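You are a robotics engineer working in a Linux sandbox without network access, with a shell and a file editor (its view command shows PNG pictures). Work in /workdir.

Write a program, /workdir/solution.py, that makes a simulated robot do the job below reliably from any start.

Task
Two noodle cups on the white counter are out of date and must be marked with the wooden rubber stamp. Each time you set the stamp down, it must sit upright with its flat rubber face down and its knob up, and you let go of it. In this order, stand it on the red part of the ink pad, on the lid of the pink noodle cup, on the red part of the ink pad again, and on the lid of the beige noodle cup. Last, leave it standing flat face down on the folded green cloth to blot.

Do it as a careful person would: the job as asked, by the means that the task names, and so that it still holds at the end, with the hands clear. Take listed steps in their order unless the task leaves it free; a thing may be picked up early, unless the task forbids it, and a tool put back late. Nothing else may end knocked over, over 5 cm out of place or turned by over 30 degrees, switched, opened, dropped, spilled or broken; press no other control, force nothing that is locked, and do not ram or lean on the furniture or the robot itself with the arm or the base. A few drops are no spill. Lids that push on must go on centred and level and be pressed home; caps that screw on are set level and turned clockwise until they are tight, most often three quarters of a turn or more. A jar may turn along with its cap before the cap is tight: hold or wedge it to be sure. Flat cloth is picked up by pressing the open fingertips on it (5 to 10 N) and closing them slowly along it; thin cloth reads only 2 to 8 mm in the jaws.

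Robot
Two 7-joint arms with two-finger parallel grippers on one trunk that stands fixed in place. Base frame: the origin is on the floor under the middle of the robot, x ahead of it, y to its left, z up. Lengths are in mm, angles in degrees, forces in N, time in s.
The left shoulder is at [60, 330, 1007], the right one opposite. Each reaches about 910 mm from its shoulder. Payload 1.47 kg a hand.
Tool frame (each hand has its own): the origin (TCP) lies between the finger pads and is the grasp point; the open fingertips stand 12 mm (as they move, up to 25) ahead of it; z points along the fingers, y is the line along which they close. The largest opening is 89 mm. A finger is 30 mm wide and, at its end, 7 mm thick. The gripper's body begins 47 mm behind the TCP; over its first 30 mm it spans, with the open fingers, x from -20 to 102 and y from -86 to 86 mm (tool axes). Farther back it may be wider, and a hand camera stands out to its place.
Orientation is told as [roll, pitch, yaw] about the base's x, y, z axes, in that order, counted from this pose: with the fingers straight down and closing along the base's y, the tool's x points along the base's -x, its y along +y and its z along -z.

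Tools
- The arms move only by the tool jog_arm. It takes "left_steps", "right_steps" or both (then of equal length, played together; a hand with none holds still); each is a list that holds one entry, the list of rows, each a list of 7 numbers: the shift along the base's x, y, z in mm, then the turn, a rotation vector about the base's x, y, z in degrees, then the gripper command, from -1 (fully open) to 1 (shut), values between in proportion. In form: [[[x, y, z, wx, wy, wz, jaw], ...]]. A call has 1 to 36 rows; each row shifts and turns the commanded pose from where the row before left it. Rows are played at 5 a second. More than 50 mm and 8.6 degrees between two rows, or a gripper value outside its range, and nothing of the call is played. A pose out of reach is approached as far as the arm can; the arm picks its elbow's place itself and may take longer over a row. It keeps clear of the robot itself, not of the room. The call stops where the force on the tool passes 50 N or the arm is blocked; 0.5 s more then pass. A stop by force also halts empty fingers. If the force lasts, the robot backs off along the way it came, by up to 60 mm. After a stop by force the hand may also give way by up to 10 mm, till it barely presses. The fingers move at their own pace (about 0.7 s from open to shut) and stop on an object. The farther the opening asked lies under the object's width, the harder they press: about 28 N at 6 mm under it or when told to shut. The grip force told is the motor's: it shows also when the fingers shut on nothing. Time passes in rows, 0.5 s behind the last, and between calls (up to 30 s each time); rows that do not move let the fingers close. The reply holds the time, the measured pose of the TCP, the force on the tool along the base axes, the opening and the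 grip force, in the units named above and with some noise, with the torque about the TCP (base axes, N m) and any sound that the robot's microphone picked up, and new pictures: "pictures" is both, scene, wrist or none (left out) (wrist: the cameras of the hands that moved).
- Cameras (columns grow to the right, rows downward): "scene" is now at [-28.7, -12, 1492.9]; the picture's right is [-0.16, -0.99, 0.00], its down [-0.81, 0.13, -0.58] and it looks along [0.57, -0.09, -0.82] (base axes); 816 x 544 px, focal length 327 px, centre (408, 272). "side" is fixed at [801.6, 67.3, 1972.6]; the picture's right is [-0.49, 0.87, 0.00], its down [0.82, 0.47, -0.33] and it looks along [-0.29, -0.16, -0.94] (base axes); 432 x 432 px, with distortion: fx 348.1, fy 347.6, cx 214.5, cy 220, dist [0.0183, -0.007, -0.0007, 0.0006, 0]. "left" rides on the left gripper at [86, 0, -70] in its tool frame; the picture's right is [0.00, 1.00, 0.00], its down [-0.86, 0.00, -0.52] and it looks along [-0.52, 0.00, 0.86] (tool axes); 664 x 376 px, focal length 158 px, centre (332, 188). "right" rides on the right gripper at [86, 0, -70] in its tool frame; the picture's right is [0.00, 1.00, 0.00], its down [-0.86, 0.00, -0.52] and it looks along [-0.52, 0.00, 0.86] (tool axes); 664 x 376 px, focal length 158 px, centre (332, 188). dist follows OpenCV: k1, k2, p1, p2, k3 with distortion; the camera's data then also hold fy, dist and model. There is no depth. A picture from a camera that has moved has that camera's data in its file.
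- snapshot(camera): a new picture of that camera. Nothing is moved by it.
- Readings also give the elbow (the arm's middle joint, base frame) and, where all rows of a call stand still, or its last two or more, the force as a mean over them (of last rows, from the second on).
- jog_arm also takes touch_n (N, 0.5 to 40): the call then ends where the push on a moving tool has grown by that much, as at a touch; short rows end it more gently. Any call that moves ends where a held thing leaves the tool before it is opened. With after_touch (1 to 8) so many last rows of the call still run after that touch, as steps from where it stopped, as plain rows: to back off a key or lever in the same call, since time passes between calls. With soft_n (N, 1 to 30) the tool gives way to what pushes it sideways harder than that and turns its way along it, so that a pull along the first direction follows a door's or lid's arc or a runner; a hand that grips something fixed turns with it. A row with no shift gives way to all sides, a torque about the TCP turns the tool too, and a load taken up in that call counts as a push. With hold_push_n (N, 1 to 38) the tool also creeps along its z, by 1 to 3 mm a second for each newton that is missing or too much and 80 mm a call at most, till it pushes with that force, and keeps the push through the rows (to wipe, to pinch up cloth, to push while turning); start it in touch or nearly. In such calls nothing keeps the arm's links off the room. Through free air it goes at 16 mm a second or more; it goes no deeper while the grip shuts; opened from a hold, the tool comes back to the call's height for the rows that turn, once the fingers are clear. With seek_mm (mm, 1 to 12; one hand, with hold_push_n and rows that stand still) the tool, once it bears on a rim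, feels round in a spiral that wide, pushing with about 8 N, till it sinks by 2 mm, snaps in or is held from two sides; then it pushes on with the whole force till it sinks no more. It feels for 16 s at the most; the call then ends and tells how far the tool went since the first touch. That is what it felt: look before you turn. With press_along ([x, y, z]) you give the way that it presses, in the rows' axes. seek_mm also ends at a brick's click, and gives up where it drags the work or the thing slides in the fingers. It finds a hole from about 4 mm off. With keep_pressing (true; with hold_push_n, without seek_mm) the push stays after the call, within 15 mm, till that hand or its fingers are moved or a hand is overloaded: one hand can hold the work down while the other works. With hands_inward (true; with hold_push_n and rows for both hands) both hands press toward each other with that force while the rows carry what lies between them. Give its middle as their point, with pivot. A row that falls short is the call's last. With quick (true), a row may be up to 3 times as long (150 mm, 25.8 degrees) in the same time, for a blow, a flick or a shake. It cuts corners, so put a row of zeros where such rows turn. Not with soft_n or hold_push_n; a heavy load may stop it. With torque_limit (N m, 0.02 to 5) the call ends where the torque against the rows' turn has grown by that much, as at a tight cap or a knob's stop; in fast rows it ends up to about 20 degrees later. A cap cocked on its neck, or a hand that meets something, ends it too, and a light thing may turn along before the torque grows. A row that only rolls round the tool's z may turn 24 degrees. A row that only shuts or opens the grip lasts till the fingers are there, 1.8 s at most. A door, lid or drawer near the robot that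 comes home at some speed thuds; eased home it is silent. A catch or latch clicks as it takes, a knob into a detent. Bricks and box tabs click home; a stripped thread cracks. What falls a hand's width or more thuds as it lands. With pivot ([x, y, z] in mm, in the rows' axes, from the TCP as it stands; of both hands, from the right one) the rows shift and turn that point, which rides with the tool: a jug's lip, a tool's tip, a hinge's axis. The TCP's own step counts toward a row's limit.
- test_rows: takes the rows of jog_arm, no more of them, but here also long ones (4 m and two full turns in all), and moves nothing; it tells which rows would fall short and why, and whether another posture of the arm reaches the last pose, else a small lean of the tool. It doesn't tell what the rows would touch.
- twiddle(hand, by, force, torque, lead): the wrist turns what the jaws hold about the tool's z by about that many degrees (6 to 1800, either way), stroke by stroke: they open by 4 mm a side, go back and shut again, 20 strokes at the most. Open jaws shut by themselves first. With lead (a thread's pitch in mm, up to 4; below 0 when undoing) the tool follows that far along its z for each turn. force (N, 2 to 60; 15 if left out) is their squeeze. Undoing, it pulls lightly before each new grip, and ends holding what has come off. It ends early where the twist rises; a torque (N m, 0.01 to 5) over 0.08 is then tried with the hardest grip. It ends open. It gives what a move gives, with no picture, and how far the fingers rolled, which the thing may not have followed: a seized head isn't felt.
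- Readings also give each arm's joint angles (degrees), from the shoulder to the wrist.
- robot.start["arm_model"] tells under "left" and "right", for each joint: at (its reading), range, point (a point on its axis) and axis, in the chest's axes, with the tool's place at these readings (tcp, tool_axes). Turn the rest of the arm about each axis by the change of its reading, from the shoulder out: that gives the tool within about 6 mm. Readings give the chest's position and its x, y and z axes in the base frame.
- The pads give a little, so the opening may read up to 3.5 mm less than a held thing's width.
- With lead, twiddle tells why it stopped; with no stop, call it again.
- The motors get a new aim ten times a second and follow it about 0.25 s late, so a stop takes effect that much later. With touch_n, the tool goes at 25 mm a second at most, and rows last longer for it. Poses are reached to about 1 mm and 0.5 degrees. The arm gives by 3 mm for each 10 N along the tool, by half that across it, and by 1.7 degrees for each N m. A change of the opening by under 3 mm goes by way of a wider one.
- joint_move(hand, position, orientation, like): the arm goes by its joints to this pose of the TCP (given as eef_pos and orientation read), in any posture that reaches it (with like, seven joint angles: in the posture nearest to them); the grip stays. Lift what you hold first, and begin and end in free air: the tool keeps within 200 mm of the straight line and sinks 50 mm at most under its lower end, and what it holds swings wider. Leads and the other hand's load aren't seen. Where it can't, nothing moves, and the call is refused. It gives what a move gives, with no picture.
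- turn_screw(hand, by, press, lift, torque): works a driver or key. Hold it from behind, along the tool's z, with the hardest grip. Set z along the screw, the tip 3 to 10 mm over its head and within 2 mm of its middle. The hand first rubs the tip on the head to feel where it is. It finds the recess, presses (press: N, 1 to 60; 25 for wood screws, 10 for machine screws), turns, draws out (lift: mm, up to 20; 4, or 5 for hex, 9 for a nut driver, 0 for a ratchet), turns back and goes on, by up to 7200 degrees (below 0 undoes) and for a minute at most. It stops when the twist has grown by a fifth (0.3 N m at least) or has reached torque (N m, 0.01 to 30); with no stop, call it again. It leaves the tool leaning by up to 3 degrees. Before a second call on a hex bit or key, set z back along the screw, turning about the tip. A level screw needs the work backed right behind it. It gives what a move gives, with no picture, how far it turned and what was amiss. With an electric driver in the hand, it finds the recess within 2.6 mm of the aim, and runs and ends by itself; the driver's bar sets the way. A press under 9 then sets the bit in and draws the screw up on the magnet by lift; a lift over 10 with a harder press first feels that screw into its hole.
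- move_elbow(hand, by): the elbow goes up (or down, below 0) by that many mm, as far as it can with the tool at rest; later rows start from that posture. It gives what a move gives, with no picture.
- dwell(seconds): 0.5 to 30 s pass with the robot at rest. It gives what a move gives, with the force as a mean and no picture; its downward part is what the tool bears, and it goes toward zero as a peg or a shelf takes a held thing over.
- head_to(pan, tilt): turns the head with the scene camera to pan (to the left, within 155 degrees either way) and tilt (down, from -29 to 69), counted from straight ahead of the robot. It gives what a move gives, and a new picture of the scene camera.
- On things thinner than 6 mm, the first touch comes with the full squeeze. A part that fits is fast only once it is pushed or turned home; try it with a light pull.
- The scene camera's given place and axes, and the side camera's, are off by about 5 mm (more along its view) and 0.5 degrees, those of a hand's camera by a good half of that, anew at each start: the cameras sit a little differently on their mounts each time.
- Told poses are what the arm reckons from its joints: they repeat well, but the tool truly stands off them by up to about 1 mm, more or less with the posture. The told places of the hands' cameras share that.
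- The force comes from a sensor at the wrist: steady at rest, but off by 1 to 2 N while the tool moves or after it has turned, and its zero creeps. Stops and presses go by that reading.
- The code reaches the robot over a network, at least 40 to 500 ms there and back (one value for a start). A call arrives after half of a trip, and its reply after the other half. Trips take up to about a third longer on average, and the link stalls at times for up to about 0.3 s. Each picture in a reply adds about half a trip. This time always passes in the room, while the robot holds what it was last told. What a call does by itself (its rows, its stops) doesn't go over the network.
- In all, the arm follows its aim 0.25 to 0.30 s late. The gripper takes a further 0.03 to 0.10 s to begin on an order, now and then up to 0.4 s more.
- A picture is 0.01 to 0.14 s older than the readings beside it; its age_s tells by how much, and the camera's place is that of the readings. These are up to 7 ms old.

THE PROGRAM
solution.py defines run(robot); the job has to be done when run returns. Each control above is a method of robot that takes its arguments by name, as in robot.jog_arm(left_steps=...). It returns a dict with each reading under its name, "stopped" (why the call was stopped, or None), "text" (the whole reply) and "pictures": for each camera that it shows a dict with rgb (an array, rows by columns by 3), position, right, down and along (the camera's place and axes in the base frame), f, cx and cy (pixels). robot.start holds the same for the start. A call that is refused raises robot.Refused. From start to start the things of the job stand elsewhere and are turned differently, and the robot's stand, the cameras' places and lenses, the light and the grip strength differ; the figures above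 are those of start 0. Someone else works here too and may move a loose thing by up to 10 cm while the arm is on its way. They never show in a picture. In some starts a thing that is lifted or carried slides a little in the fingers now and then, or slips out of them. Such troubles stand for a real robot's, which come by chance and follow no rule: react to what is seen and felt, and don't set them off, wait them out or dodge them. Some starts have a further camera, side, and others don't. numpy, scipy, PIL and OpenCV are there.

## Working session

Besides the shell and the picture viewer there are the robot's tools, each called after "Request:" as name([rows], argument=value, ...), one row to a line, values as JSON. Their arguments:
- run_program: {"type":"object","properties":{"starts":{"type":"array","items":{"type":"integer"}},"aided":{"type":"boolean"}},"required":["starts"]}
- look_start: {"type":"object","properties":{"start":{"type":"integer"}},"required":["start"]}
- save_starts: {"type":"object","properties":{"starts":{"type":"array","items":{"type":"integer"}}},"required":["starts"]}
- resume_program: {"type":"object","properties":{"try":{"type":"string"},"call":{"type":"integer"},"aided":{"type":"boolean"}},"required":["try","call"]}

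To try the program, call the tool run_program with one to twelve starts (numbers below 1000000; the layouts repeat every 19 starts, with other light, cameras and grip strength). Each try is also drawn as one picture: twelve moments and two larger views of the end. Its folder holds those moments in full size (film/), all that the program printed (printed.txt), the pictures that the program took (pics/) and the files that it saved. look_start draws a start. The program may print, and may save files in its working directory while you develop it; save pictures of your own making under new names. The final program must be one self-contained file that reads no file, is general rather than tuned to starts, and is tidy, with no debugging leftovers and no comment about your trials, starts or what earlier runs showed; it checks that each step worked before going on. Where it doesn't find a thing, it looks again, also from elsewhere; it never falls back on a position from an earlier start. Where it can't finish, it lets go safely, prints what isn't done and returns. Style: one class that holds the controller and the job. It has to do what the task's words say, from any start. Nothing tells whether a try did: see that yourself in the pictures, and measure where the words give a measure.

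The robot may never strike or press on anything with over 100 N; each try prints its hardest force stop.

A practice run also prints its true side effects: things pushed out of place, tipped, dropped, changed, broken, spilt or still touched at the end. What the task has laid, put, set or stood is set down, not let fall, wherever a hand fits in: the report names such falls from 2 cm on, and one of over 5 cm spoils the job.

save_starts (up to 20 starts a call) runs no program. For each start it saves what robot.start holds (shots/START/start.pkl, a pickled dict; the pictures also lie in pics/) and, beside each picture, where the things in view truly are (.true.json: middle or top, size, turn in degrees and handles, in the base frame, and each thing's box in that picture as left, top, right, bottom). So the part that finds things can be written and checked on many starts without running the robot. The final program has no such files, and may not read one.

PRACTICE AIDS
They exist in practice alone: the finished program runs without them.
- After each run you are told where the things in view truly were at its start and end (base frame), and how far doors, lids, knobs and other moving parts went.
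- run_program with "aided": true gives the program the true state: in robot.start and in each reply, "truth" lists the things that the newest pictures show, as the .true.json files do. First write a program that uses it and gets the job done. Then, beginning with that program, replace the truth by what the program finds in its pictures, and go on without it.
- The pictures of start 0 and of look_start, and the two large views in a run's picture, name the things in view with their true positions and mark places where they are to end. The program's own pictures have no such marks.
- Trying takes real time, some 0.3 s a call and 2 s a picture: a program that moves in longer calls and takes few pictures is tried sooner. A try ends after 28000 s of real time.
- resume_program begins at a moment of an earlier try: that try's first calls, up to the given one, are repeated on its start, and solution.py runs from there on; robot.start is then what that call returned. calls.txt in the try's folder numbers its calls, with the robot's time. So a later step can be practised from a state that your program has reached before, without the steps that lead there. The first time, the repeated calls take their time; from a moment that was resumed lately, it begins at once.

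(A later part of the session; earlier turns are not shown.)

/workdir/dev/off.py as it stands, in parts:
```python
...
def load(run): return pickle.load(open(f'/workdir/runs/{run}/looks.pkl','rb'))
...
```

```bash
cd /workdir && sed -n 1,420p src/c_job.py
```

```text
# ---------------------------------------------------------------- the job

class Stamper:
    """Drives the robot through the job.

    Whatever goes wrong within a step raises RuntimeError: the hands back off, look again and
    take the step up from the state they find. LookupError ends the job.
    """

    def __init__(self, robot):
        self.robot = robot
        self.readings = robot.start
        self.jaws = dict.fromkeys(SIDE, FULL_OPENING)
        self.camera_offset = dict.fromkeys(SIDE, np.zeros(3))
        self.things = {}
        self.missing = set(TOP)
        self.stamp = None  # its pose while it rests at a known place
        self.last_seen = np.r_[WORK_AREA.mean(0), COUNTER]
        self.set_on = None  # what it was last let go on
        self.holder = self.part = self.held = None  # hand, part in its jaws, pose in tool axes

    # -------- steps

    def run(self):
        done = 0
        try:
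            self.get_ready()
            for target in STEPS[:-1]:
                self.stand_on(target)
                done += 1
            self.finish_on(STEPS[-1])
            print('Both cups are stamped and the stamp stands on the cloth.')
        except (RuntimeError, LookupError, self.robot.Refused) as trouble:
            self.give_up()
            print(f'Stopped: {trouble}. Not done: standing the stamp on the',
                  ', then the '.join(STEPS[done:]))

    def get_ready(self):
        """Takes the arms out of the head's view and finds how the hand cameras sit."""
        for hand in SIDE:
            first = self.robot.start['pictures'][hand]['rgb'] * (self.width(hand) > 87)
            self.set_jaws(hand, FULL_OPENING)
            self.rest(hand)
            picture = self.robot.snapshot(camera=hand)['pictures'][hand]
            brightness = np.maximum(first, picture['rgb']).max(2)
            self.camera_offset[hand] = camera_offset(make_view(picture), self.tool(hand), brightness)
        self.readings = self.robot.head_to(pan=0, tilt=45)

    def stand_on(self, target):
        """Works till the stamp has been let go on the target and is seen to stand there."""
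        for _ in range(ROUNDS_PER_STEP):
            try:
                self.find_things()
                if not self.holder:
                    if self.stamp is None:
                        self.find_stamp()
                    if self.set_on == target and self.is_on(target, self.stamp):
                        return
                    self.pick_up(target)
                if not any(self.set_down(to) or self.pass_on(to) for to in (target, 'counter')):
                    raise RuntimeError('the stamp cannot be stood up with this grip')
            except (RuntimeError, self.robot.Refused) as trouble:
                print(f'On the way to the {target}: {trouble}.')
                self.back_off()
        raise RuntimeError(f'the stamp could not be stood on the {target}')

    def finish_on(self, target):
        """The last step, looked at once more with both hands clear."""
        for _ in range(3):
            self.stand_on(target)
            for hand in SIDE:
                self.park(hand)
            agreement, _ = fit_stamp([self.look('scene')], self.stamp, sliding(10))
            if agreement > .6 and self.is_on(target, self.stamp):
                return
            self.stamp = None
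        self.stand_on(target)
        for hand in SIDE:
            self.park(hand)

    def pick_up(self, target):
        plan = self.choose_grip(target)
        if plan is None:
            self.draw_out()
            raise RuntimeError('no hand could take the stamp where it was')
        hand, part, grip = plan
        self.travel(hand, self.over_stamp(self.stamp @ grip, part))
        self.set_jaws(hand, OPENING[part])
        self.watch_stamp(hand)
        goal = self.stamp @ grip
        if self.clearance(goal, BALLS[part], margin=0) < -4:
            raise RuntimeError('there is no room for the hand at the stamp')
        self.move(hand, [self.over_stamp(goal, part)])
        self.feel_toward(hand, goal, pace=5, force=5)
        short = self.tool(hand)[2, 3] - goal[2, 3]
        if short > 7:
            raise RuntimeError('the hand met something on its way to the stamp')
        self.watch_stamp(hand)
        self.move(hand, [raised(self.stamp @ grip, short + 1 if short > 2 else 0)], pace=5)
        self.take_hold(hand, part, self.stamp)
        self.rise(hand)
        self.look('scene')

    def draw_out(self):
        """Draws a fallen stamp into the open, with the shut fingertips on its block."""
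        if angle(self.stamp[:3, 2], UP) < 9:
            return
        hand, tool, pull = self.choose_pull()
        self.travel(hand, self.at_safe_height(hand, backed(tool, 50)))
        self.set_jaws(hand, 0)
        self.move(hand, [backed(tool, 50)])
        self.feel_toward(hand, raised(tool, 7), pace=5, force=3)
        if self.feel_toward(hand, raised(tool, -10), pace=1.5, force=2):
            self.play(hand, self.rows(hand, [shifted(self.tool(hand), pull)], pace=6),
                      hold_push_n=3, press_along=[0, 0, -1])
        self.move(hand, [backed(raised(self.tool(hand), 8), 50)], pace=10)
        self.park(hand)

    def set_down(self, target):
        """Stands the held stamp on the target and lets go; False if this grip doesn't allow it."""
        def goal():
            return self.things.get(target, np.eye(4)) @ spot @ inv(self.held)

        hand, spot = self.holder, self.choose_spot(target)
        if spot is None:
            return False
        for height, tolerance in ((LID + 26 - TOP.get(target, COUNTER), 30), (16, 12)):
            self.travel(hand, raised(goal(), height))
            self.watch_target(hand, target, tolerance)
            if self.clearance(goal(), BALLS[self.part], margin=0) < -4:
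                raise RuntimeError('there is no room for the hand')
        self.move(hand, [raised(goal(), 14)], pace=8)
        self.touch_down(hand, goal())
        self.watch_target(hand, target, 30)
        place = self.tool(hand) @ self.held
        if not self.is_on(target, place):
            raise RuntimeError('the stamp does not sit well')
        part, self.set_on = self.part, target
        self.let_go(hand)
        self.stamp = pose(np.r_[place[:2, 3], TOP.get(target, COUNTER)], turn(z=bearing(place[:, 0])))
        self.move(hand, [self.over_stamp(self.tool(hand), part)], pace=15)
        self.watch_stamp(hand)
        return True

    def touch_down(self, hand, goal):
        """Lowers the stamp till it bears; a touch that comes early has to be felt twice."""
        before = np.inf
        for _ in range(3):
            if not self.feel_toward(hand, raised(goal, -18), pace=1.5, force=3):
                raise RuntimeError('the stamp met nothing to stand on')
            short = self.tool(hand)[2, 3] - goal[2, 3]
            if short < 5 or before - short < 2:
                return
            before = short
        raise RuntimeError('the stamp did not come to bear')

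    def pass_on(self, target):
        """Hands the stamp to the other hand in the air; False if that is of no use."""
        giver, taker, part = self.holder, OTHER[self.holder], OTHER[self.part]
        plans = self.handovers(giver, self.part, inv(self.held)[None], np.zeros(1), target, margin=2)
        for _, _, meeting, grip in islice(plans, 0, 24, 3):
            if self.can_follow(giver, self.route(giver, meeting @ inv(self.held))):
                self.travel(giver, meeting @ inv(self.held))
                start = backed(meeting @ grip, 140)
                if self.can_follow(taker, self.route(taker, start) + [meeting @ grip]):
                    break
        else:
            return False
        self.travel(taker, start)
        self.set_jaws(taker, OPENING[part])
        try:
            self.move(taker, [backed(meeting @ grip, 65)], pace=25)
            views = [self.look(giver), self.look(taker)]
            agreement, place = fit_stamp(views, self.tool(giver) @ self.held, (3, 3, 3, 4, 4, 4))
            if agreement < .65:
                raise RuntimeError('the second hand does not see the stamp well')
            self.held = inv(self.tool(giver)) @ place
            if not hands_fit(**{self.part: inv(self.held), part: grip}, margin=1):
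                raise RuntimeError('the stamp has shifted in the fingers')
            self.move(taker, [backed(place @ grip, 55)], pace=10)
            self.feel_toward(taker, place @ grip, pace=5, force=4)
            if distance(self.tool(taker), place @ grip) > 5:
                raise RuntimeError('the second hand met something on its way to the stamp')
            self.take_hold(taker, part, place)
        finally:
            leaver = giver if self.holder == taker else taker
            self.set_jaws(leaver, OPENING[part if leaver == taker else OTHER[part]])
            self.move(leaver, [backed(self.tool(leaver), 110)], pace=20)
            self.park(leaver)
        return True

    def back_off(self):
        """Lifts the hands clear; what isn't held will be looked for anew."""
        if self.stamp is not None:
            self.last_seen, self.stamp = self.stamp[:3, 3], None
        for hand in SIDE:
            try:
                self.rise(hand)
            except (RuntimeError, self.robot.Refused) as trouble:
                print(f'While backing off: {trouble}.')

    def give_up(self):
        """Stands the stamp on the cloth or the counter, else lays it down, and clears the hands."""
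        def lay_down(hand):
            self.feel_toward(hand, raised(self.tool(hand), COUNTER - self.tool(hand)[2, 3]), 3, 3)
            self.let_go(hand)

        actions = (lambda: self.holder and 'cloth' not in self.missing and self.set_down('cloth'),
                   lambda: self.holder and self.set_down('counter'),
                   lambda: self.holder and lay_down(self.holder),
                   lambda: self.holder == 'left' or self.park('left'),
                   lambda: self.holder == 'right' or self.park('right'))
        for action in actions:
            try:
                action()
            except (RuntimeError, LookupError, self.robot.Refused) as trouble:
                print(f'While clearing up: {trouble}.')
            self.back_off()

    # -------- looking

    def look(self, camera):
        """Takes a picture and brings the places of the things, and of a held stamp, up to date."""
        view = make_view(self.robot.snapshot(camera=camera)['pictures'][camera])
        if camera in SIDE:
            view['position'] += self.tool(camera)[:3, :3] @ self.camera_offset[camera]
        for hand in SIDE:
            parts = [box_points(box) for box in hand_boxes(self.width(hand))]
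            cover(view, hand, parts[:8], self.tool(hand), brightest=.42)
            cover(view, hand, parts[8:], self.tool(hand))
        if camera == self.holder and self.part == 'knob':
            self.refit_held(view)
        stamp = self.tool(self.holder) @ self.held if self.holder else self.stamp
        if stamp is not None:
            cover(view, 'stamp', SHAPES['stamp'], stamp)
        view['seen'] = set()
        for name in (*CUPS, 'ink pad', 'cloth'):
            last = self.things.get(name)
            place = locate(view, name, last)
            farness = np.inf if place is None else range_to(view, name, place)
            if farness < (520 if camera in SIDE else 2000):
                view['seen'].add(name)
                if last is None or farness < 400 or distance(place, last) > 25:
                    self.things[name] = place
            if name in CUPS and name in self.things:
                cover(view, name, SHAPES[name], self.things[name])
        self.missing -= view['seen']
        view['plain'] += 1
        for name in set(self.things) - {'cloth'}:
            view['plain'] &= 1 - grown(silhouette(view, SHAPES[name], self.things[name]), 5)
        return view

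    def refit_held(self, view):
        """Follows the stamp when it has slid in the fingers."""
        tool = self.tool(self.holder)
        believed = tool @ self.held
        for scale in (1, 3):
            agreement, place = fit_stamp([view], believed, scale * np.array((2, 1, 2, 5, 5, 5)),
                                         axes=tool[:3, :3], pivot=HOLD['knob'])
            if agreement > .8:
                if twist(place, believed) > 3.5 or distance(place, believed) > 4:
                    self.held = inv(tool) @ place
                return

    def watch_stamp(self, hand):
        agreement, place = fit_stamp([self.look(hand)], self.stamp, sliding(5))
        if agreement < GOOD_MATCH or distance(place, self.stamp) > 12:
            raise RuntimeError('the stamp is not where it was')
        self.stamp = place

    def watch_target(self, hand, target, tolerance):
        last, view = self.things.get(target), self.look(hand)
        if last is None:
            return
        if target not in view['seen'] and match(view, target, last, .12, if_hidden=1) < .5:
            self.missing.add(target)
            raise RuntimeError('it is not where it was')
        if distance(self.things[target], last) > tolerance or twist(self.things[target], last) > 15:
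            raise RuntimeError('it has been moved')

    def is_on(self, target, stamp):
        """Whether a stamp at this pose stands upright with all its face on the target."""
        if angle(stamp[:3, 2], UP) > 9:
            return False
        if target not in self.things:
            return True
        face = apply(inv(self.things[target]) @ stamp, RUBBER)
        limit = {'ink pad': (50, 31, 0), 'cloth': (76, 76, 0)}.get(target, (0, 0, 60))
        return outside(face, np.eye(4), limit).max() <= 0 and abs(face[:, 2].mean()) < 18

    def views_around(self, point):
        """Pictures from one place after another."""
        for hand in SIDE:
            if not self.is_parked(hand):
                yield self.look(hand)
        for hand in SIDE:
            if hand != self.holder:
                self.park(hand)
        yield self.look('scene')
        if 'side' in self.robot.start['pictures']:
            yield self.look('side')
        for shift in ((0, 150), (0, -150), (70, 0), (0, 400), (0, -400), (0, 650), (0, -650)):
            spot = np.r_[point[:2] + shift, COUNTER]
            if -600 < spot[1] < 420:
                hand = self.move_to_view(spot)
                if hand:
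                    yield self.look(hand)

    def move_to_view(self, point, close=False, earlier=()):
        """Points a hand camera at a point from a new side; gives the hand, None if none can."""
        hand = self.holder or ('left' if point[1] > 200 else 'right')
        self.park(OTHER[hand])
        tools = np.array([pose(point, aim(bearing(point - SHOULDER[hand]), tilt))
                          @ pose((24, aside, -way)) for tilt in (18, 30, 42, 54, 66)
                          for aside in (0, 50, -50) for way in (100, 140, 190, 240, 300, 370)])
        cameras = apply(tools, HAND_CAMERA[None])[:, 0]
        costs = strain(hand, tools) + norm(cameras - point, axis=1) / 25
        costs[self.lack_of_height(hand, tools, high=not close) > 0] = np.inf
        for view in earlier:
            costs[angle(cameras - point, view['position'] - point) < 15] = np.inf
        sights = point + (cameras - point) * (LID - point[2]) / (cameras[:, 2:] - point[2])
        for cup in set(CUPS) & set(self.things) if point[2] < LID else ():
            costs += np.maximum(30 - outside(sights, self.things[cup], FOOTPRINT[cup]), 0) / 5
        for index in best_first(costs, 7):
            if self.can_follow(hand, self.route(hand, tools[index])):
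                self.travel(hand, tools[index])
                return hand
        return None

    def find_things(self):
        if self.missing:
            known = [self.things[name][:3, 3] for name in self.missing if name in self.things]
            for _ in self.views_around(known[0] if known else self.last_seen):
                if not self.missing:
                    return
            raise LookupError('not found: the ' + ', the '.join(sorted(self.missing)))

    def find_stamp(self):
        """Inspects what looks like the stamp in one picture after another, nearer things first."""
        rejected = []
        for view in self.views_around(self.last_seen):
            found, tried = search_stamp([view], self.things, self.last_seen), []
            found.sort(key=lambda pair: distance(pair[1], pose(self.last_seen)) / 1500 - pair[0])
            for agreement, place in found:
                fresh = (all(distance(place, other) > 90 for other in tried)
                         and sum(distance(place, other) < 60 for other in rejected) < 2)
                if agreement > .55 and fresh and len(tried) < 2:
                    if self.inspect(place):
                        return
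                    tried.append(place)
            rejected += tried
        raise LookupError('the stamp is not to be found within reach')

    def inspect(self, place):
        """Looks at a place from two sides, then closer if in doubt; tells if the stamp is there."""
        agreement = 0
        for close in (False, True):
            point, views = apply(place, MIDDLE[None])[0], []
            for _ in range(2):
                hand = self.move_to_view(point, close, views)
                views += [self.look(hand)] if hand else []
            if views:
                agreement, place = stamp_near(views, self.things, point)
            if agreement < .5 or (agreement > .82 and angle(place[:3, 2], UP) < 1):
                break
            self.stamp = place
        self.stamp = place if agreement > GOOD_MATCH else None
        return self.stamp is not None

    # -------- planning

    def choose_grip(self, target):
        """The hand, the stamp's part and the grip that get the stamp to the target most easily."""
        picks = {(hand, part): self.picks(hand, part) for hand in SIDE for part in GRIPS}
        for to, plans in product((target, 'counter'), (self.direct_plans, self.handover_plans)):
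            options = plans(picks, to)
            for index in best_first(np.array([option[0] for option in options])):
                _, hand, part, grip, end = options[index]
                self.park(OTHER[hand])
                tool = self.stamp @ grip
                way = self.route(hand, self.over_stamp(tool, part)) + [tool]
                if self.can_follow(hand, way + self.route(hand, end, tool, (part, inv(grip)))):
                    return hand, part, grip
        return None

    def choose_pull(self):
        """A way to draw the resting stamp toward open space: hand, tool pose and shift."""
        pulls = np.array([turn(z=way) @ [75, 0, 0] for way in range(0, 360, 15)])
        middle = apply(self.stamp, MIDDLE[None])
        pull = pulls[sum(self.crowding(middle + part * pulls) for part in (.3, .6, 1)).argmin()]
        tools = pointing_at(upper_side(self.stamp))
        gap = np.min([cup_gap(self.things[cup], shifted(tools, part * pull), SHUT_BALLS)
                      for cup in CUPS for part in (0, .5, 1)], axis=0)
        free = (gap > 0) & (self.clearance(backed(tools, 50), SHUT_BALLS) > 0)
        free &= self.clearance(tools, SHUT_BALLS, margin=-np.inf) > 0
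        costs = np.array([strain(hand, tools) + np.maximum(10 - gap, 0) / 2 for hand in SIDE])
        for index in best_first(np.where(free, costs, np.inf)):
            hand, tool = list(SIDE)[index // len(tools)], tools[index % len(tools)]
            self.park(OTHER[hand])
            if self.can_follow(hand, self.route(hand, backed(tool, 50)) + [tool, shifted(tool, pull)]):
                return hand, tool, pull
        raise RuntimeError('no hand can get at the stamp')

    def picks(self, hand, part):
        """The grips that can take the stamp where it rests, and their costs."""
        grips, costs = GRIPS[part]
        tools = self.stamp @ grips
        lift = np.maximum(-self.clearance(tools, BALLS[part]), 0)
        tools = raised(tools, lift)
        costs = costs + strain(hand, tools) + lift / 5
        costs += 2 if self.is_parked(hand) else (twist(tools, self.tool(hand)) / 120) ** 2
        usable = (np.isfinite(costs) & (np.abs(tools[:, 2, 1]) < .3)
                  & (lift < (1 if self.stamp[2, 2] > .9 else 9)))
        return inv(self.stamp) @ tools[usable], costs[usable]

    def direct_plans(self, picks, target):
        options = []
        for (hand, part), (grips, costs) in picks.items():
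            for grip, cost, ends, more in zip(grips, costs, *self.placings(hand, part, grips, target)):
                options.append((cost + more.min(), hand, part, grip, ends[more.argmin()]))
```

```bash
cd /workdir && sed -n 421,900p src/c_job.py
```

```text
        return options

    def handover_plans(self, picks, target):
        return [(cost, hand, part, grip, meeting @ grip) for (hand, part), pick in picks.items()
                for cost, grip, meeting, _ in islice(self.handovers(hand, part, *pick, target, 5), 12)]

    def handovers(self, giver, part, grips, costs, target, margin):
        """Ways to pass the stamp on, best first: cost, first grip, stamp's pose, second grip."""
        taker, (takes, later) = OTHER[giver], GRIPS[OTHER[part]]
        later = later + self.placings(taker, OTHER[part], takes, target)[1].min(1)
        takes, later = takes[np.isfinite(later)], later[np.isfinite(later)]
        meetings = np.array([pose((self.middle_x(), y, LID + 85) - axes @ MIDDLE, axes)
                             for y in (-110, -20, 70) for axes in PASSING])
        giving = costs[:, None] + strain(giver, meetings @ grips[:, None])
        taking = later[:, None] + strain(taker, meetings @ takes[:, None])
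        taking += 4 * (1 - meetings[:, 2, 2])
        least = np.array([(row + taking).min(1) for row in giving])
        for index in np.argsort(least, axis=None)[:min(np.isfinite(least).sum(), 3000)]:
            first, second = np.unravel_index(index, least.shape)
            pair = {part: grips[first], OTHER[part]: takes[second]}
            if hands_fit(**pair, margin=margin):
                meeting = meetings[(giving[first] + taking[second]).argmin()]
                room = min(self.clearance(meeting @ pair[p], BALLS[p], LID + 22) for p in pair)
                yield least[first, second], grips[first], raised(meeting, max(-room, -20)), takes[second]

    def choose_spot(self, target):
        """Where on the target, in its frame, the held stamp is best stood; None if nowhere."""
        hand = self.holder
        (tools,), (costs,) = self.placings(hand, self.part, inv(self.held)[None], target, slack=3)
        for index in best_first(costs + (twist(tools, self.tool(hand)) / 120) ** 2, 8):
            if self.can_follow(hand, self.route(hand, tools[index])):
                return inv(self.things.get(target, np.eye(4))) @ tools[index] @ self.held
        return None

    def placings(self, hand, part, grips, target, slack=0):
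        """For each grip, the tool poses that stand the stamp on the target, and their costs."""
        spots, costs = self.spots(hand, target)
        tools = spots @ grips[:, None]
        costs = costs + strain(hand, tools)
        fair = costs < costs.min(1, keepdims=True) + 10
        fair[fair] = self.clearance(tools[fair], BALLS[part]) > -slack
        return tools, np.where(fair, costs, np.inf)

    def spots(self, hand, target):
        """Poses of the stamp standing on the target, and their costs."""
        if target == 'ink pad':
            options = [(self.things[target] @ pose(rotation=turn(z=half + skew)), (skew / 12) ** 2)
                       for half in (0, 180) for skew in (0, -8, 8, -16, 16)]
        elif target == 'counter':
            points = np.array([(self.middle_x() + x, y, COUNTER)
                               for x in (-50, 0, 50) for y in range(-300, 301, 60)])
            costs = (points[:, 1] / 150) ** 2 + self.crowding(points)
            options = [(pose(points[index], turn(z=yaw)), costs[index])
                       for index in np.argsort(costs)[:3] for yaw in range(0, 360, 20)]
        else:
            middle = self.things[target][:3, 3]
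            outward = bearing(middle - SHOULDER[hand])
            nearer = turn(z=outward) @ [-30 if target == 'cloth' else -12, 0, 0]
            # Before the long way to the cloth, the block is best left square to the arm.
            square = 3 * (target == STEPS[-2])
            options = [(pose(middle + part * nearer, turn(z=outward + yaw)),
                        2 * part + square * np.cos(np.radians(yaw)) ** 2)
                       for part in (0, 1) for yaw in range(0, 360, 15)]
        return np.array([spot for spot, _ in options]), np.array([cost for _, cost in options])

    def middle_x(self):
        """A depth that lies well within the counter."""
        return np.mean([place[0, 3] for place in self.things.values()])

    def crowding(self, points):
        """How badly the stamp would be placed at these points: near a thing or an edge."""
        reach = {'ink pad': (45, 98, 50), 'cloth': (65, 65, 55)}  # with the pad's open lid
        near = sum(np.maximum(-outside(points, place, reach.get(name, (0, 0, 160))), 0)
                   for name, place in self.things.items())
        depths = np.vstack([apply(place, SHAPES[name][0]) for name, place in self.things.items()])[:, 0]
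        x = points[:, 0]
        return near + 4 * np.abs(x - np.clip(x, depths.min() + 70, depths.max() - 50))

    def clearance(self, tools, balls, floor=COUNTER, margin=4, mind_stamp=False):
        """How far each tool pose could sink before these balls meet the floor or a thing."""
        obstacles = [(place, FOOTPRINT[name], TOP[name]) for name, place in self.things.items()]
        if mind_stamp and self.stamp is not None:
            top = apply(self.stamp, STAMP_POINTS)[:, 2].max()
            obstacles.append((self.stamp @ pose(MIDDLE, self.stamp[:3, :3].T), (0, 0, 60), top + 14))
        points, radii = apply(tools, balls[:, :3]), balls[:, 3]
        under = np.full(points.shape[:-1], floor)
        for place, footprint, top in obstacles:
            under[(outside(points, place, footprint) < radii + margin) & (under < top)] = top
        return (points[..., 2] - radii - under).min(-1)

    def over_stamp(self, tool, part):
        return raised(tool, max(-self.clearance(tool, BALLS[part], mind_stamp=True), 0))

    def lack_of_height(self, hand, tools, load=None, high=True):
        """How far tool poses lie under the height for travel, either far (high) or near."""
        load = load or (hand == self.holder and (self.part, self.held))
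        floor = LID + 20 if high else COUNTER + 6
        if load:
            stamp = np.c_[apply(load[1], STAMP_POINTS), np.full(len(STAMP_POINTS), 5)]
            return -self.clearance(tools, np.vstack([BALLS[load[0]], stamp]), floor)
        if self.stamp is None and not self.holder:  # it might stand on a lid
            floor = LID + 88
        return -self.clearance(tools, BALLS['knob'], floor, mind_stamp=True)

    def at_safe_height(self, hand, tool):
        return raised(tool, max(self.lack_of_height(hand, tool), 0))

    def route(self, hand, goal, start=None, load=None):
        """Poses that lead up, across and down to the goal, clear of the things."""
        start = self.tool(hand) if start is None else start
        middle = (start[:3, 3] + goal[:3, 3]) / 2
        easy, stops = pose(middle, easy_pose(hand, middle)), [start, goal]
        if twist(start, goal) > 30 and max(twist(start, easy), twist(goal, easy)) > 100:
            stops.insert(1, easy)  # the wrist cannot turn all the way round
        way = np.vstack([between(a, b) for a, b in zip(stops, stops[1:])])
        far = norm((goal - start)[:2, 3]) > 70
        level = (way[:, 2, 3] + self.lack_of_height(hand, way, load, high=far)).max()
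        return [raised(stop, max(level - stop[2, 3], 0)) for stop in stops] + [goal]

    # -------- moving

    def tool(self, hand):
        axes = Rotation.from_euler('xyz', self.readings[f'{hand}_orientation'], degrees=True)
        return pose(self.readings[f'{hand}_eef_pos'], axes.as_matrix() @ UNTURNED_TOOL)

    def width(self, hand):
        return self.readings[f'{hand}_gripper_width']

    def is_parked(self, hand):
        return distance(self.tool(hand), PARKED[hand]) < 20

    def rows(self, hand, poses, pace, spin=7.5):
        """Rows that lead through the poses, by at most pace mm and spin degrees each."""
        rows, at = [], self.tool(hand)
        for goal in poses:
            step = step_between(at, goal)
            count = int(np.ceil(max(norm(step[:3]) / pace, norm(step[3:]) / spin) - 1e-4))
            rows += [[*(step / count).tolist(), self.jaw_command(hand)] for _ in range(count)]
            at = goal
        return rows or [self.still_row(hand)]

    def jaw_command(self, hand):
        return 1 - 2 * self.jaws[hand] / FULL_OPENING

    def still_row(self, hand):
        return [0] * 6 + [self.jaw_command(hand)]

    def can_follow(self, hand, poses):
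        try:
            reply = self.robot.test_rows(**{f'{hand}_steps': [self.rows(hand, poses, 150, 35)]})
        except self.robot.Refused:
            return False
        return 'fall short' not in reply['text']

    def play(self, hand, rows, **options):
        """Plays rows and minds the held stamp; gives the reason if they were stopped."""
        for first in range(0, len(rows), 36):
            self.readings = self.robot.jog_arm(**{f'{hand}_steps': [rows[first:first + 36]]}, **options)
            stopped = self.readings['stopped']
            if self.holder and self.width(self.holder) < WIDTH[self.part] - 8:
                self.readings = self.robot.dwell(seconds=1.5)
                if self.width(self.holder) < 8:
                    self.last_seen, self.holder = self.tool(self.holder)[:3, 3], None
                    raise RuntimeError('the stamp slipped out of the fingers')
            if stopped:
                return stopped
        return None

    def move(self, hand, poses, pace=15, tolerance=8):
        stopped = self.play(hand, self.rows(hand, poses, pace) + [self.still_row(hand)])
        if stopped or distance(self.tool(hand), poses[-1]) > tolerance:
            raise RuntimeError(stopped or f'the {hand} hand did not reach its aim')

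    def feel_toward(self, hand, goal, pace, force):
        """Moves slowly till the goal or a touch; tells whether it touched."""
        return bool(self.play(hand, self.rows(hand, [goal], pace), touch_n=force))

    def travel(self, hand, goal, tolerance=8):
        if hand != self.holder:
            self.jaws[hand] = OPENING['knob']
        self.move(hand, self.route(hand, goal), 25 if hand == self.holder else 42, tolerance)

    def rise(self, hand):
        goal = self.at_safe_height(hand, self.tool(hand))
        if distance(goal, self.tool(hand)) > 2:
            self.move(hand, [goal], pace=20, tolerance=40)

    def park(self, hand):
        if not self.is_parked(hand):
            self.travel(hand, PARKED[hand], tolerance=np.inf)
            self.rest(hand)

    def rest(self, hand):
        """Brings an arm that is in free air to its parking place, in its usual posture."""
        axes = Rotation.from_matrix(PARKED[hand][:3, :3] @ UNTURNED_TOOL)
        try:
            self.readings = self.robot.joint_move(
                hand=hand, position=PARKED[hand][:3, 3].tolist(), like=REST_POSTURE,
                orientation=axes.as_euler('xyz', degrees=True).tolist())
        except self.robot.Refused:
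            self.travel(hand, PARKED[hand], tolerance=60)

    def set_jaws(self, hand, opening):
        self.jaws[hand] = opening
        if abs(self.width(hand) - opening) > 3:
            self.play(hand, [self.still_row(hand)])

    def take_hold(self, hand, part, stamp):
        self.set_jaws(hand, 0)
        if abs(self.width(hand) - WIDTH[part]) > 5:
            self.set_jaws(hand, OPENING[part])
            raise RuntimeError(f'the jaws did not close on the {part}')
        held = inv(self.tool(hand)) @ stamp
        held[1, 3] -= apply(held, HOLD[part][None])[0, 1]  # the jaws centre what they hold
        self.holder, self.part, self.held = hand, part, held
        self.stamp = self.set_on = None

    def let_go(self, hand):
        self.last_seen, self.holder = self.tool(hand)[:3, 3], None
        self.set_jaws(hand, OPENING[self.part])
        if self.width(hand) < WIDTH[self.part] + 10:
            self.set_jaws(hand, FULL_OPENING)


def run(robot):
    Stamper(robot).run()
```

View /workdir/runs/019_start114/film.png

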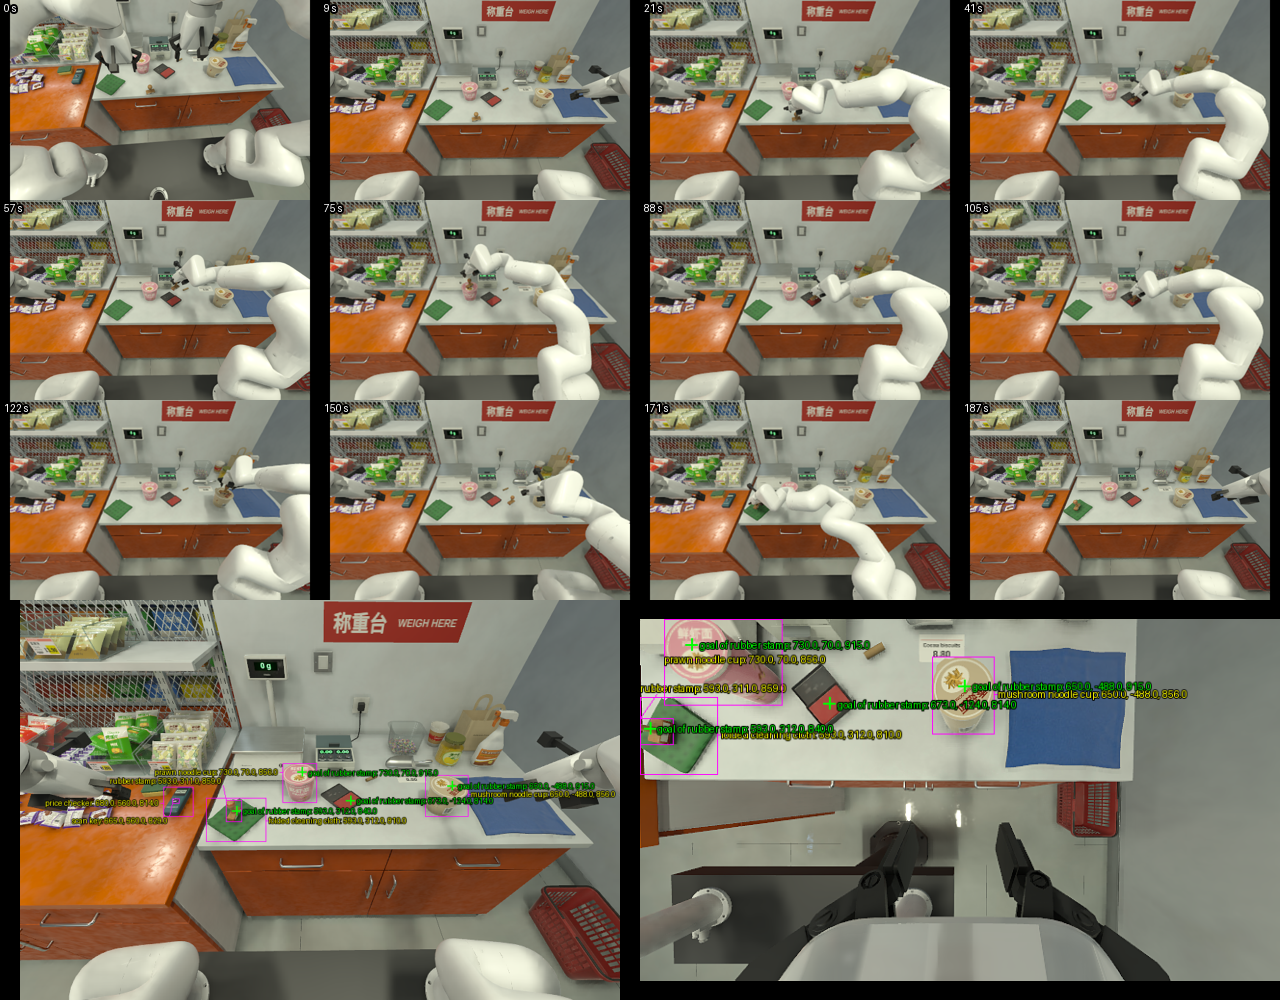

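```bash
cd /workdir && ls runs/019_start114 runs/019_start114/film; cat runs/019_start114/printed.txt; wc -l runs/019_*/calls.txt; head -30 runs/019_start114/calls.txt | cut -c1-200
```

```text
runs/019_start114:
calls.txt
film
film.png
pics
printed.txt
solution.py

runs/019_start114/film:
00_0s.png
01_9s.png
02_21s.png
03_41s.png
04_57s.png
05_75s.png
06_88s.png
07_105s.png
08_122s.png
09_150s.png
10_171s.png
11_187s.png
On the way to the cloth: the stamp slipped out of the fingers.
Both cups are stamped and the stamp stands on the cloth.
  142 runs/019_start114/calls.txt
  121 runs/019_start115/calls.txt
  121 runs/019_start116/calls.txt
  121 runs/019_start117/calls.txt
  142 runs/019_start118/calls.txt
  121 runs/019_start119/calls.txt
  768 total
1 3.2 s joint_move
2 3.4 s snapshot
3 6.8 s joint_move
4 7.0 s snapshot
5 8.5 s head_to
6 8.8 s snapshot
7 9.4 s snapshot
8 10.4 s test_rows
9 13.5 s jog_arm
10 13.7 s snapshot
11 14.1 s test_rows
12 15.7 s jog_arm
13 15.9 s snapshot
14 17.7 s test_rows
15 19.9 s jog_arm
16 20.1 s snapshot
17 21.5 s jog_arm
18 24.4 s jog_arm
19 24.6 s snapshot
20 26.0 s jog_arm
21 27.3 s jog_arm
22 29.7 s jog_arm
23 29.9 s snapshot
24 30.4 s test_rows
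25 33.3 s jog_arm
26 33.5 s snapshot
27 35.7 s jog_arm
28 35.9 s snapshot
29 37.8 s jog_arm
30 40.8 s jog_arm
```

```bash
cd /workdir && ls runs/019_start114/pics | head -20; ls runs/019_start114/pics | wc -l; cat runs/019_start114/pics/$(ls runs/019_start114/pics | grep json | sed -n 8p); echo; sed -n 28,60p runs/019_start114/calls.txt | tr '\n' ';'; cat dev/mont.py; df -h /workdir | tail -1
```

```text
000_left.json
000_left.png
000_right.json
000_right.png
000_scene.json
000_scene.png
000_side.json
000_side.png
002_left.json
002_left.png
005_right.json
005_right.png
006_scene.json
006_scene.png
007_scene.json
007_scene.png
008_scene.json
008_scene.png
011_right.json
011_right.png
106
{"position": [-18.1, 0.0, 1506.5], "right": [0.0006, -1.0, 0.0], "down": [-0.7069, -0.0004, -0.7073], "along": [0.7073, 0.0004, -0.7069], "f": 328.3, "cx": 408.0, "cy": 272.0, "age_s": 0.019}
28 35.9 s snapshot;29 37.8 s jog_arm;30 40.8 s jog_arm;31 41.1 s snapshot;32 42.8 s jog_arm;33 44.5 s jog_arm;34 44.7 s snapshot;35 45.4 s test_rows;36 47.1 s jog_arm;37 47.4 s snapshot;38 48.7 s jog_arm;39 51.6 s jog_arm;40 51.9 s snapshot;41 53.2 s jog_arm;42 54.6 s jog_arm;43 56.9 s jog_arm;44 57.1 s snapshot;45 57.6 s test_rows;46 60.3 s jog_arm;47 60.5 s snapshot;48 62.0 s jog_arm;49 62.2 s snapshot;50 63.7 s jog_arm;51 66.9 s jog_arm;52 67.1 s snapshot;53 68.8 s jog_arm;54 70.5 s jog_arm;55 70.7 s snapshot;56 71.4 s test_rows;57 72.7 s jog_arm;58 73.1 s snapshot;59 74.5 s jog_arm;60 77.5 s jog_arm;import sys, cv2, numpy as np
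def mont(files, out, cols=2, size=None):
    ims=[cv2.imread(f) if isinstance(f,str) else f for f in files]
    W=max(i.shape[1] for i in ims); H=max(i.shape[0] for i in ims)
    res=[]
    for f,i in zip(files,ims):
        c=np.zeros((H,W,3),np.uint8); c[:i.shape[0],:i.shape[1]]=i
        if isinstance(f,str): cv2.putText(c,f.split('/')[-1][:-4],(5,H-8),0,.6,(0,255,255),2)
        res.append(c)
    while len(res)%cols: res.append(res[0]*0)
    m=np.vstack([np.hstack(res[k:k+cols]) for k in range(0,len(res),cols)])
    if size: m=cv2.resize(m,None,fx=size,fy=size,interpolation=cv2.INTER_AREA if size<1 else cv2.INTER_CUBIC)
    cv2.imwrite(out,m)
if __name__=='__main__':
    mont(sys.argv[3:], sys.argv[1], int(sys.argv[2]))
/dev/vda        252G  3.6G   78G   5% /
```

```bash
cd /workdir && cat > dev/sheet.py <<'EOF'
"""sheet.py out run...: the hand pictures taken just after each release, one row a run"""
import sys, glob, json, cv2, numpy as np
rows=[]
for run in sys.argv[2:]:
    fs=[f for f in sorted(glob.glob(run+'/pics/*.json')) if f.endswith(('left.json','right.json'))]
    cs=[json.load(open(f)) for f in fs]
    ims=[]
    for i in range(1,len(fs)):
        a,b=np.array(cs[i-1]['position']),np.array(cs[i]['position'])
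        if np.linalg.norm((a-b)[:2])<5 and b[2]-a[2]>20 and np.dot(cs[i]['along'],cs[i-1]['along'])>.999 and int(fs[i].split('/')[-1][:3])-int(fs[i-1].split('/')[-1][:3]) in (3,4):
            im=cv2.imread(fs[i][:-4]+'png')[70:310,212:452]
            im=cv2.resize(im,(200,200),interpolation=cv2.INTER_AREA)
            cv2.putText(im,run.split('start')[-1]+' #'+fs[i].split('/')[-1][:-5],(3,14),0,.45,(0,255,255),1)
            ims.append(im)
    rows.append(ims)
n=max(map(len,rows))
cv2.imwrite(sys.argv[1],np.vstack([np.hstack(r+[np.zeros((200,200,3),np.uint8)]*(n-len(r))) for r in rows]))
print([len(r) for r in rows])
EOF
mkdir -p my; python3 dev/sheet.py my/sheet019.png runs/019_start*
```

```text
[5, 5, 5, 5, 6, 5]
```

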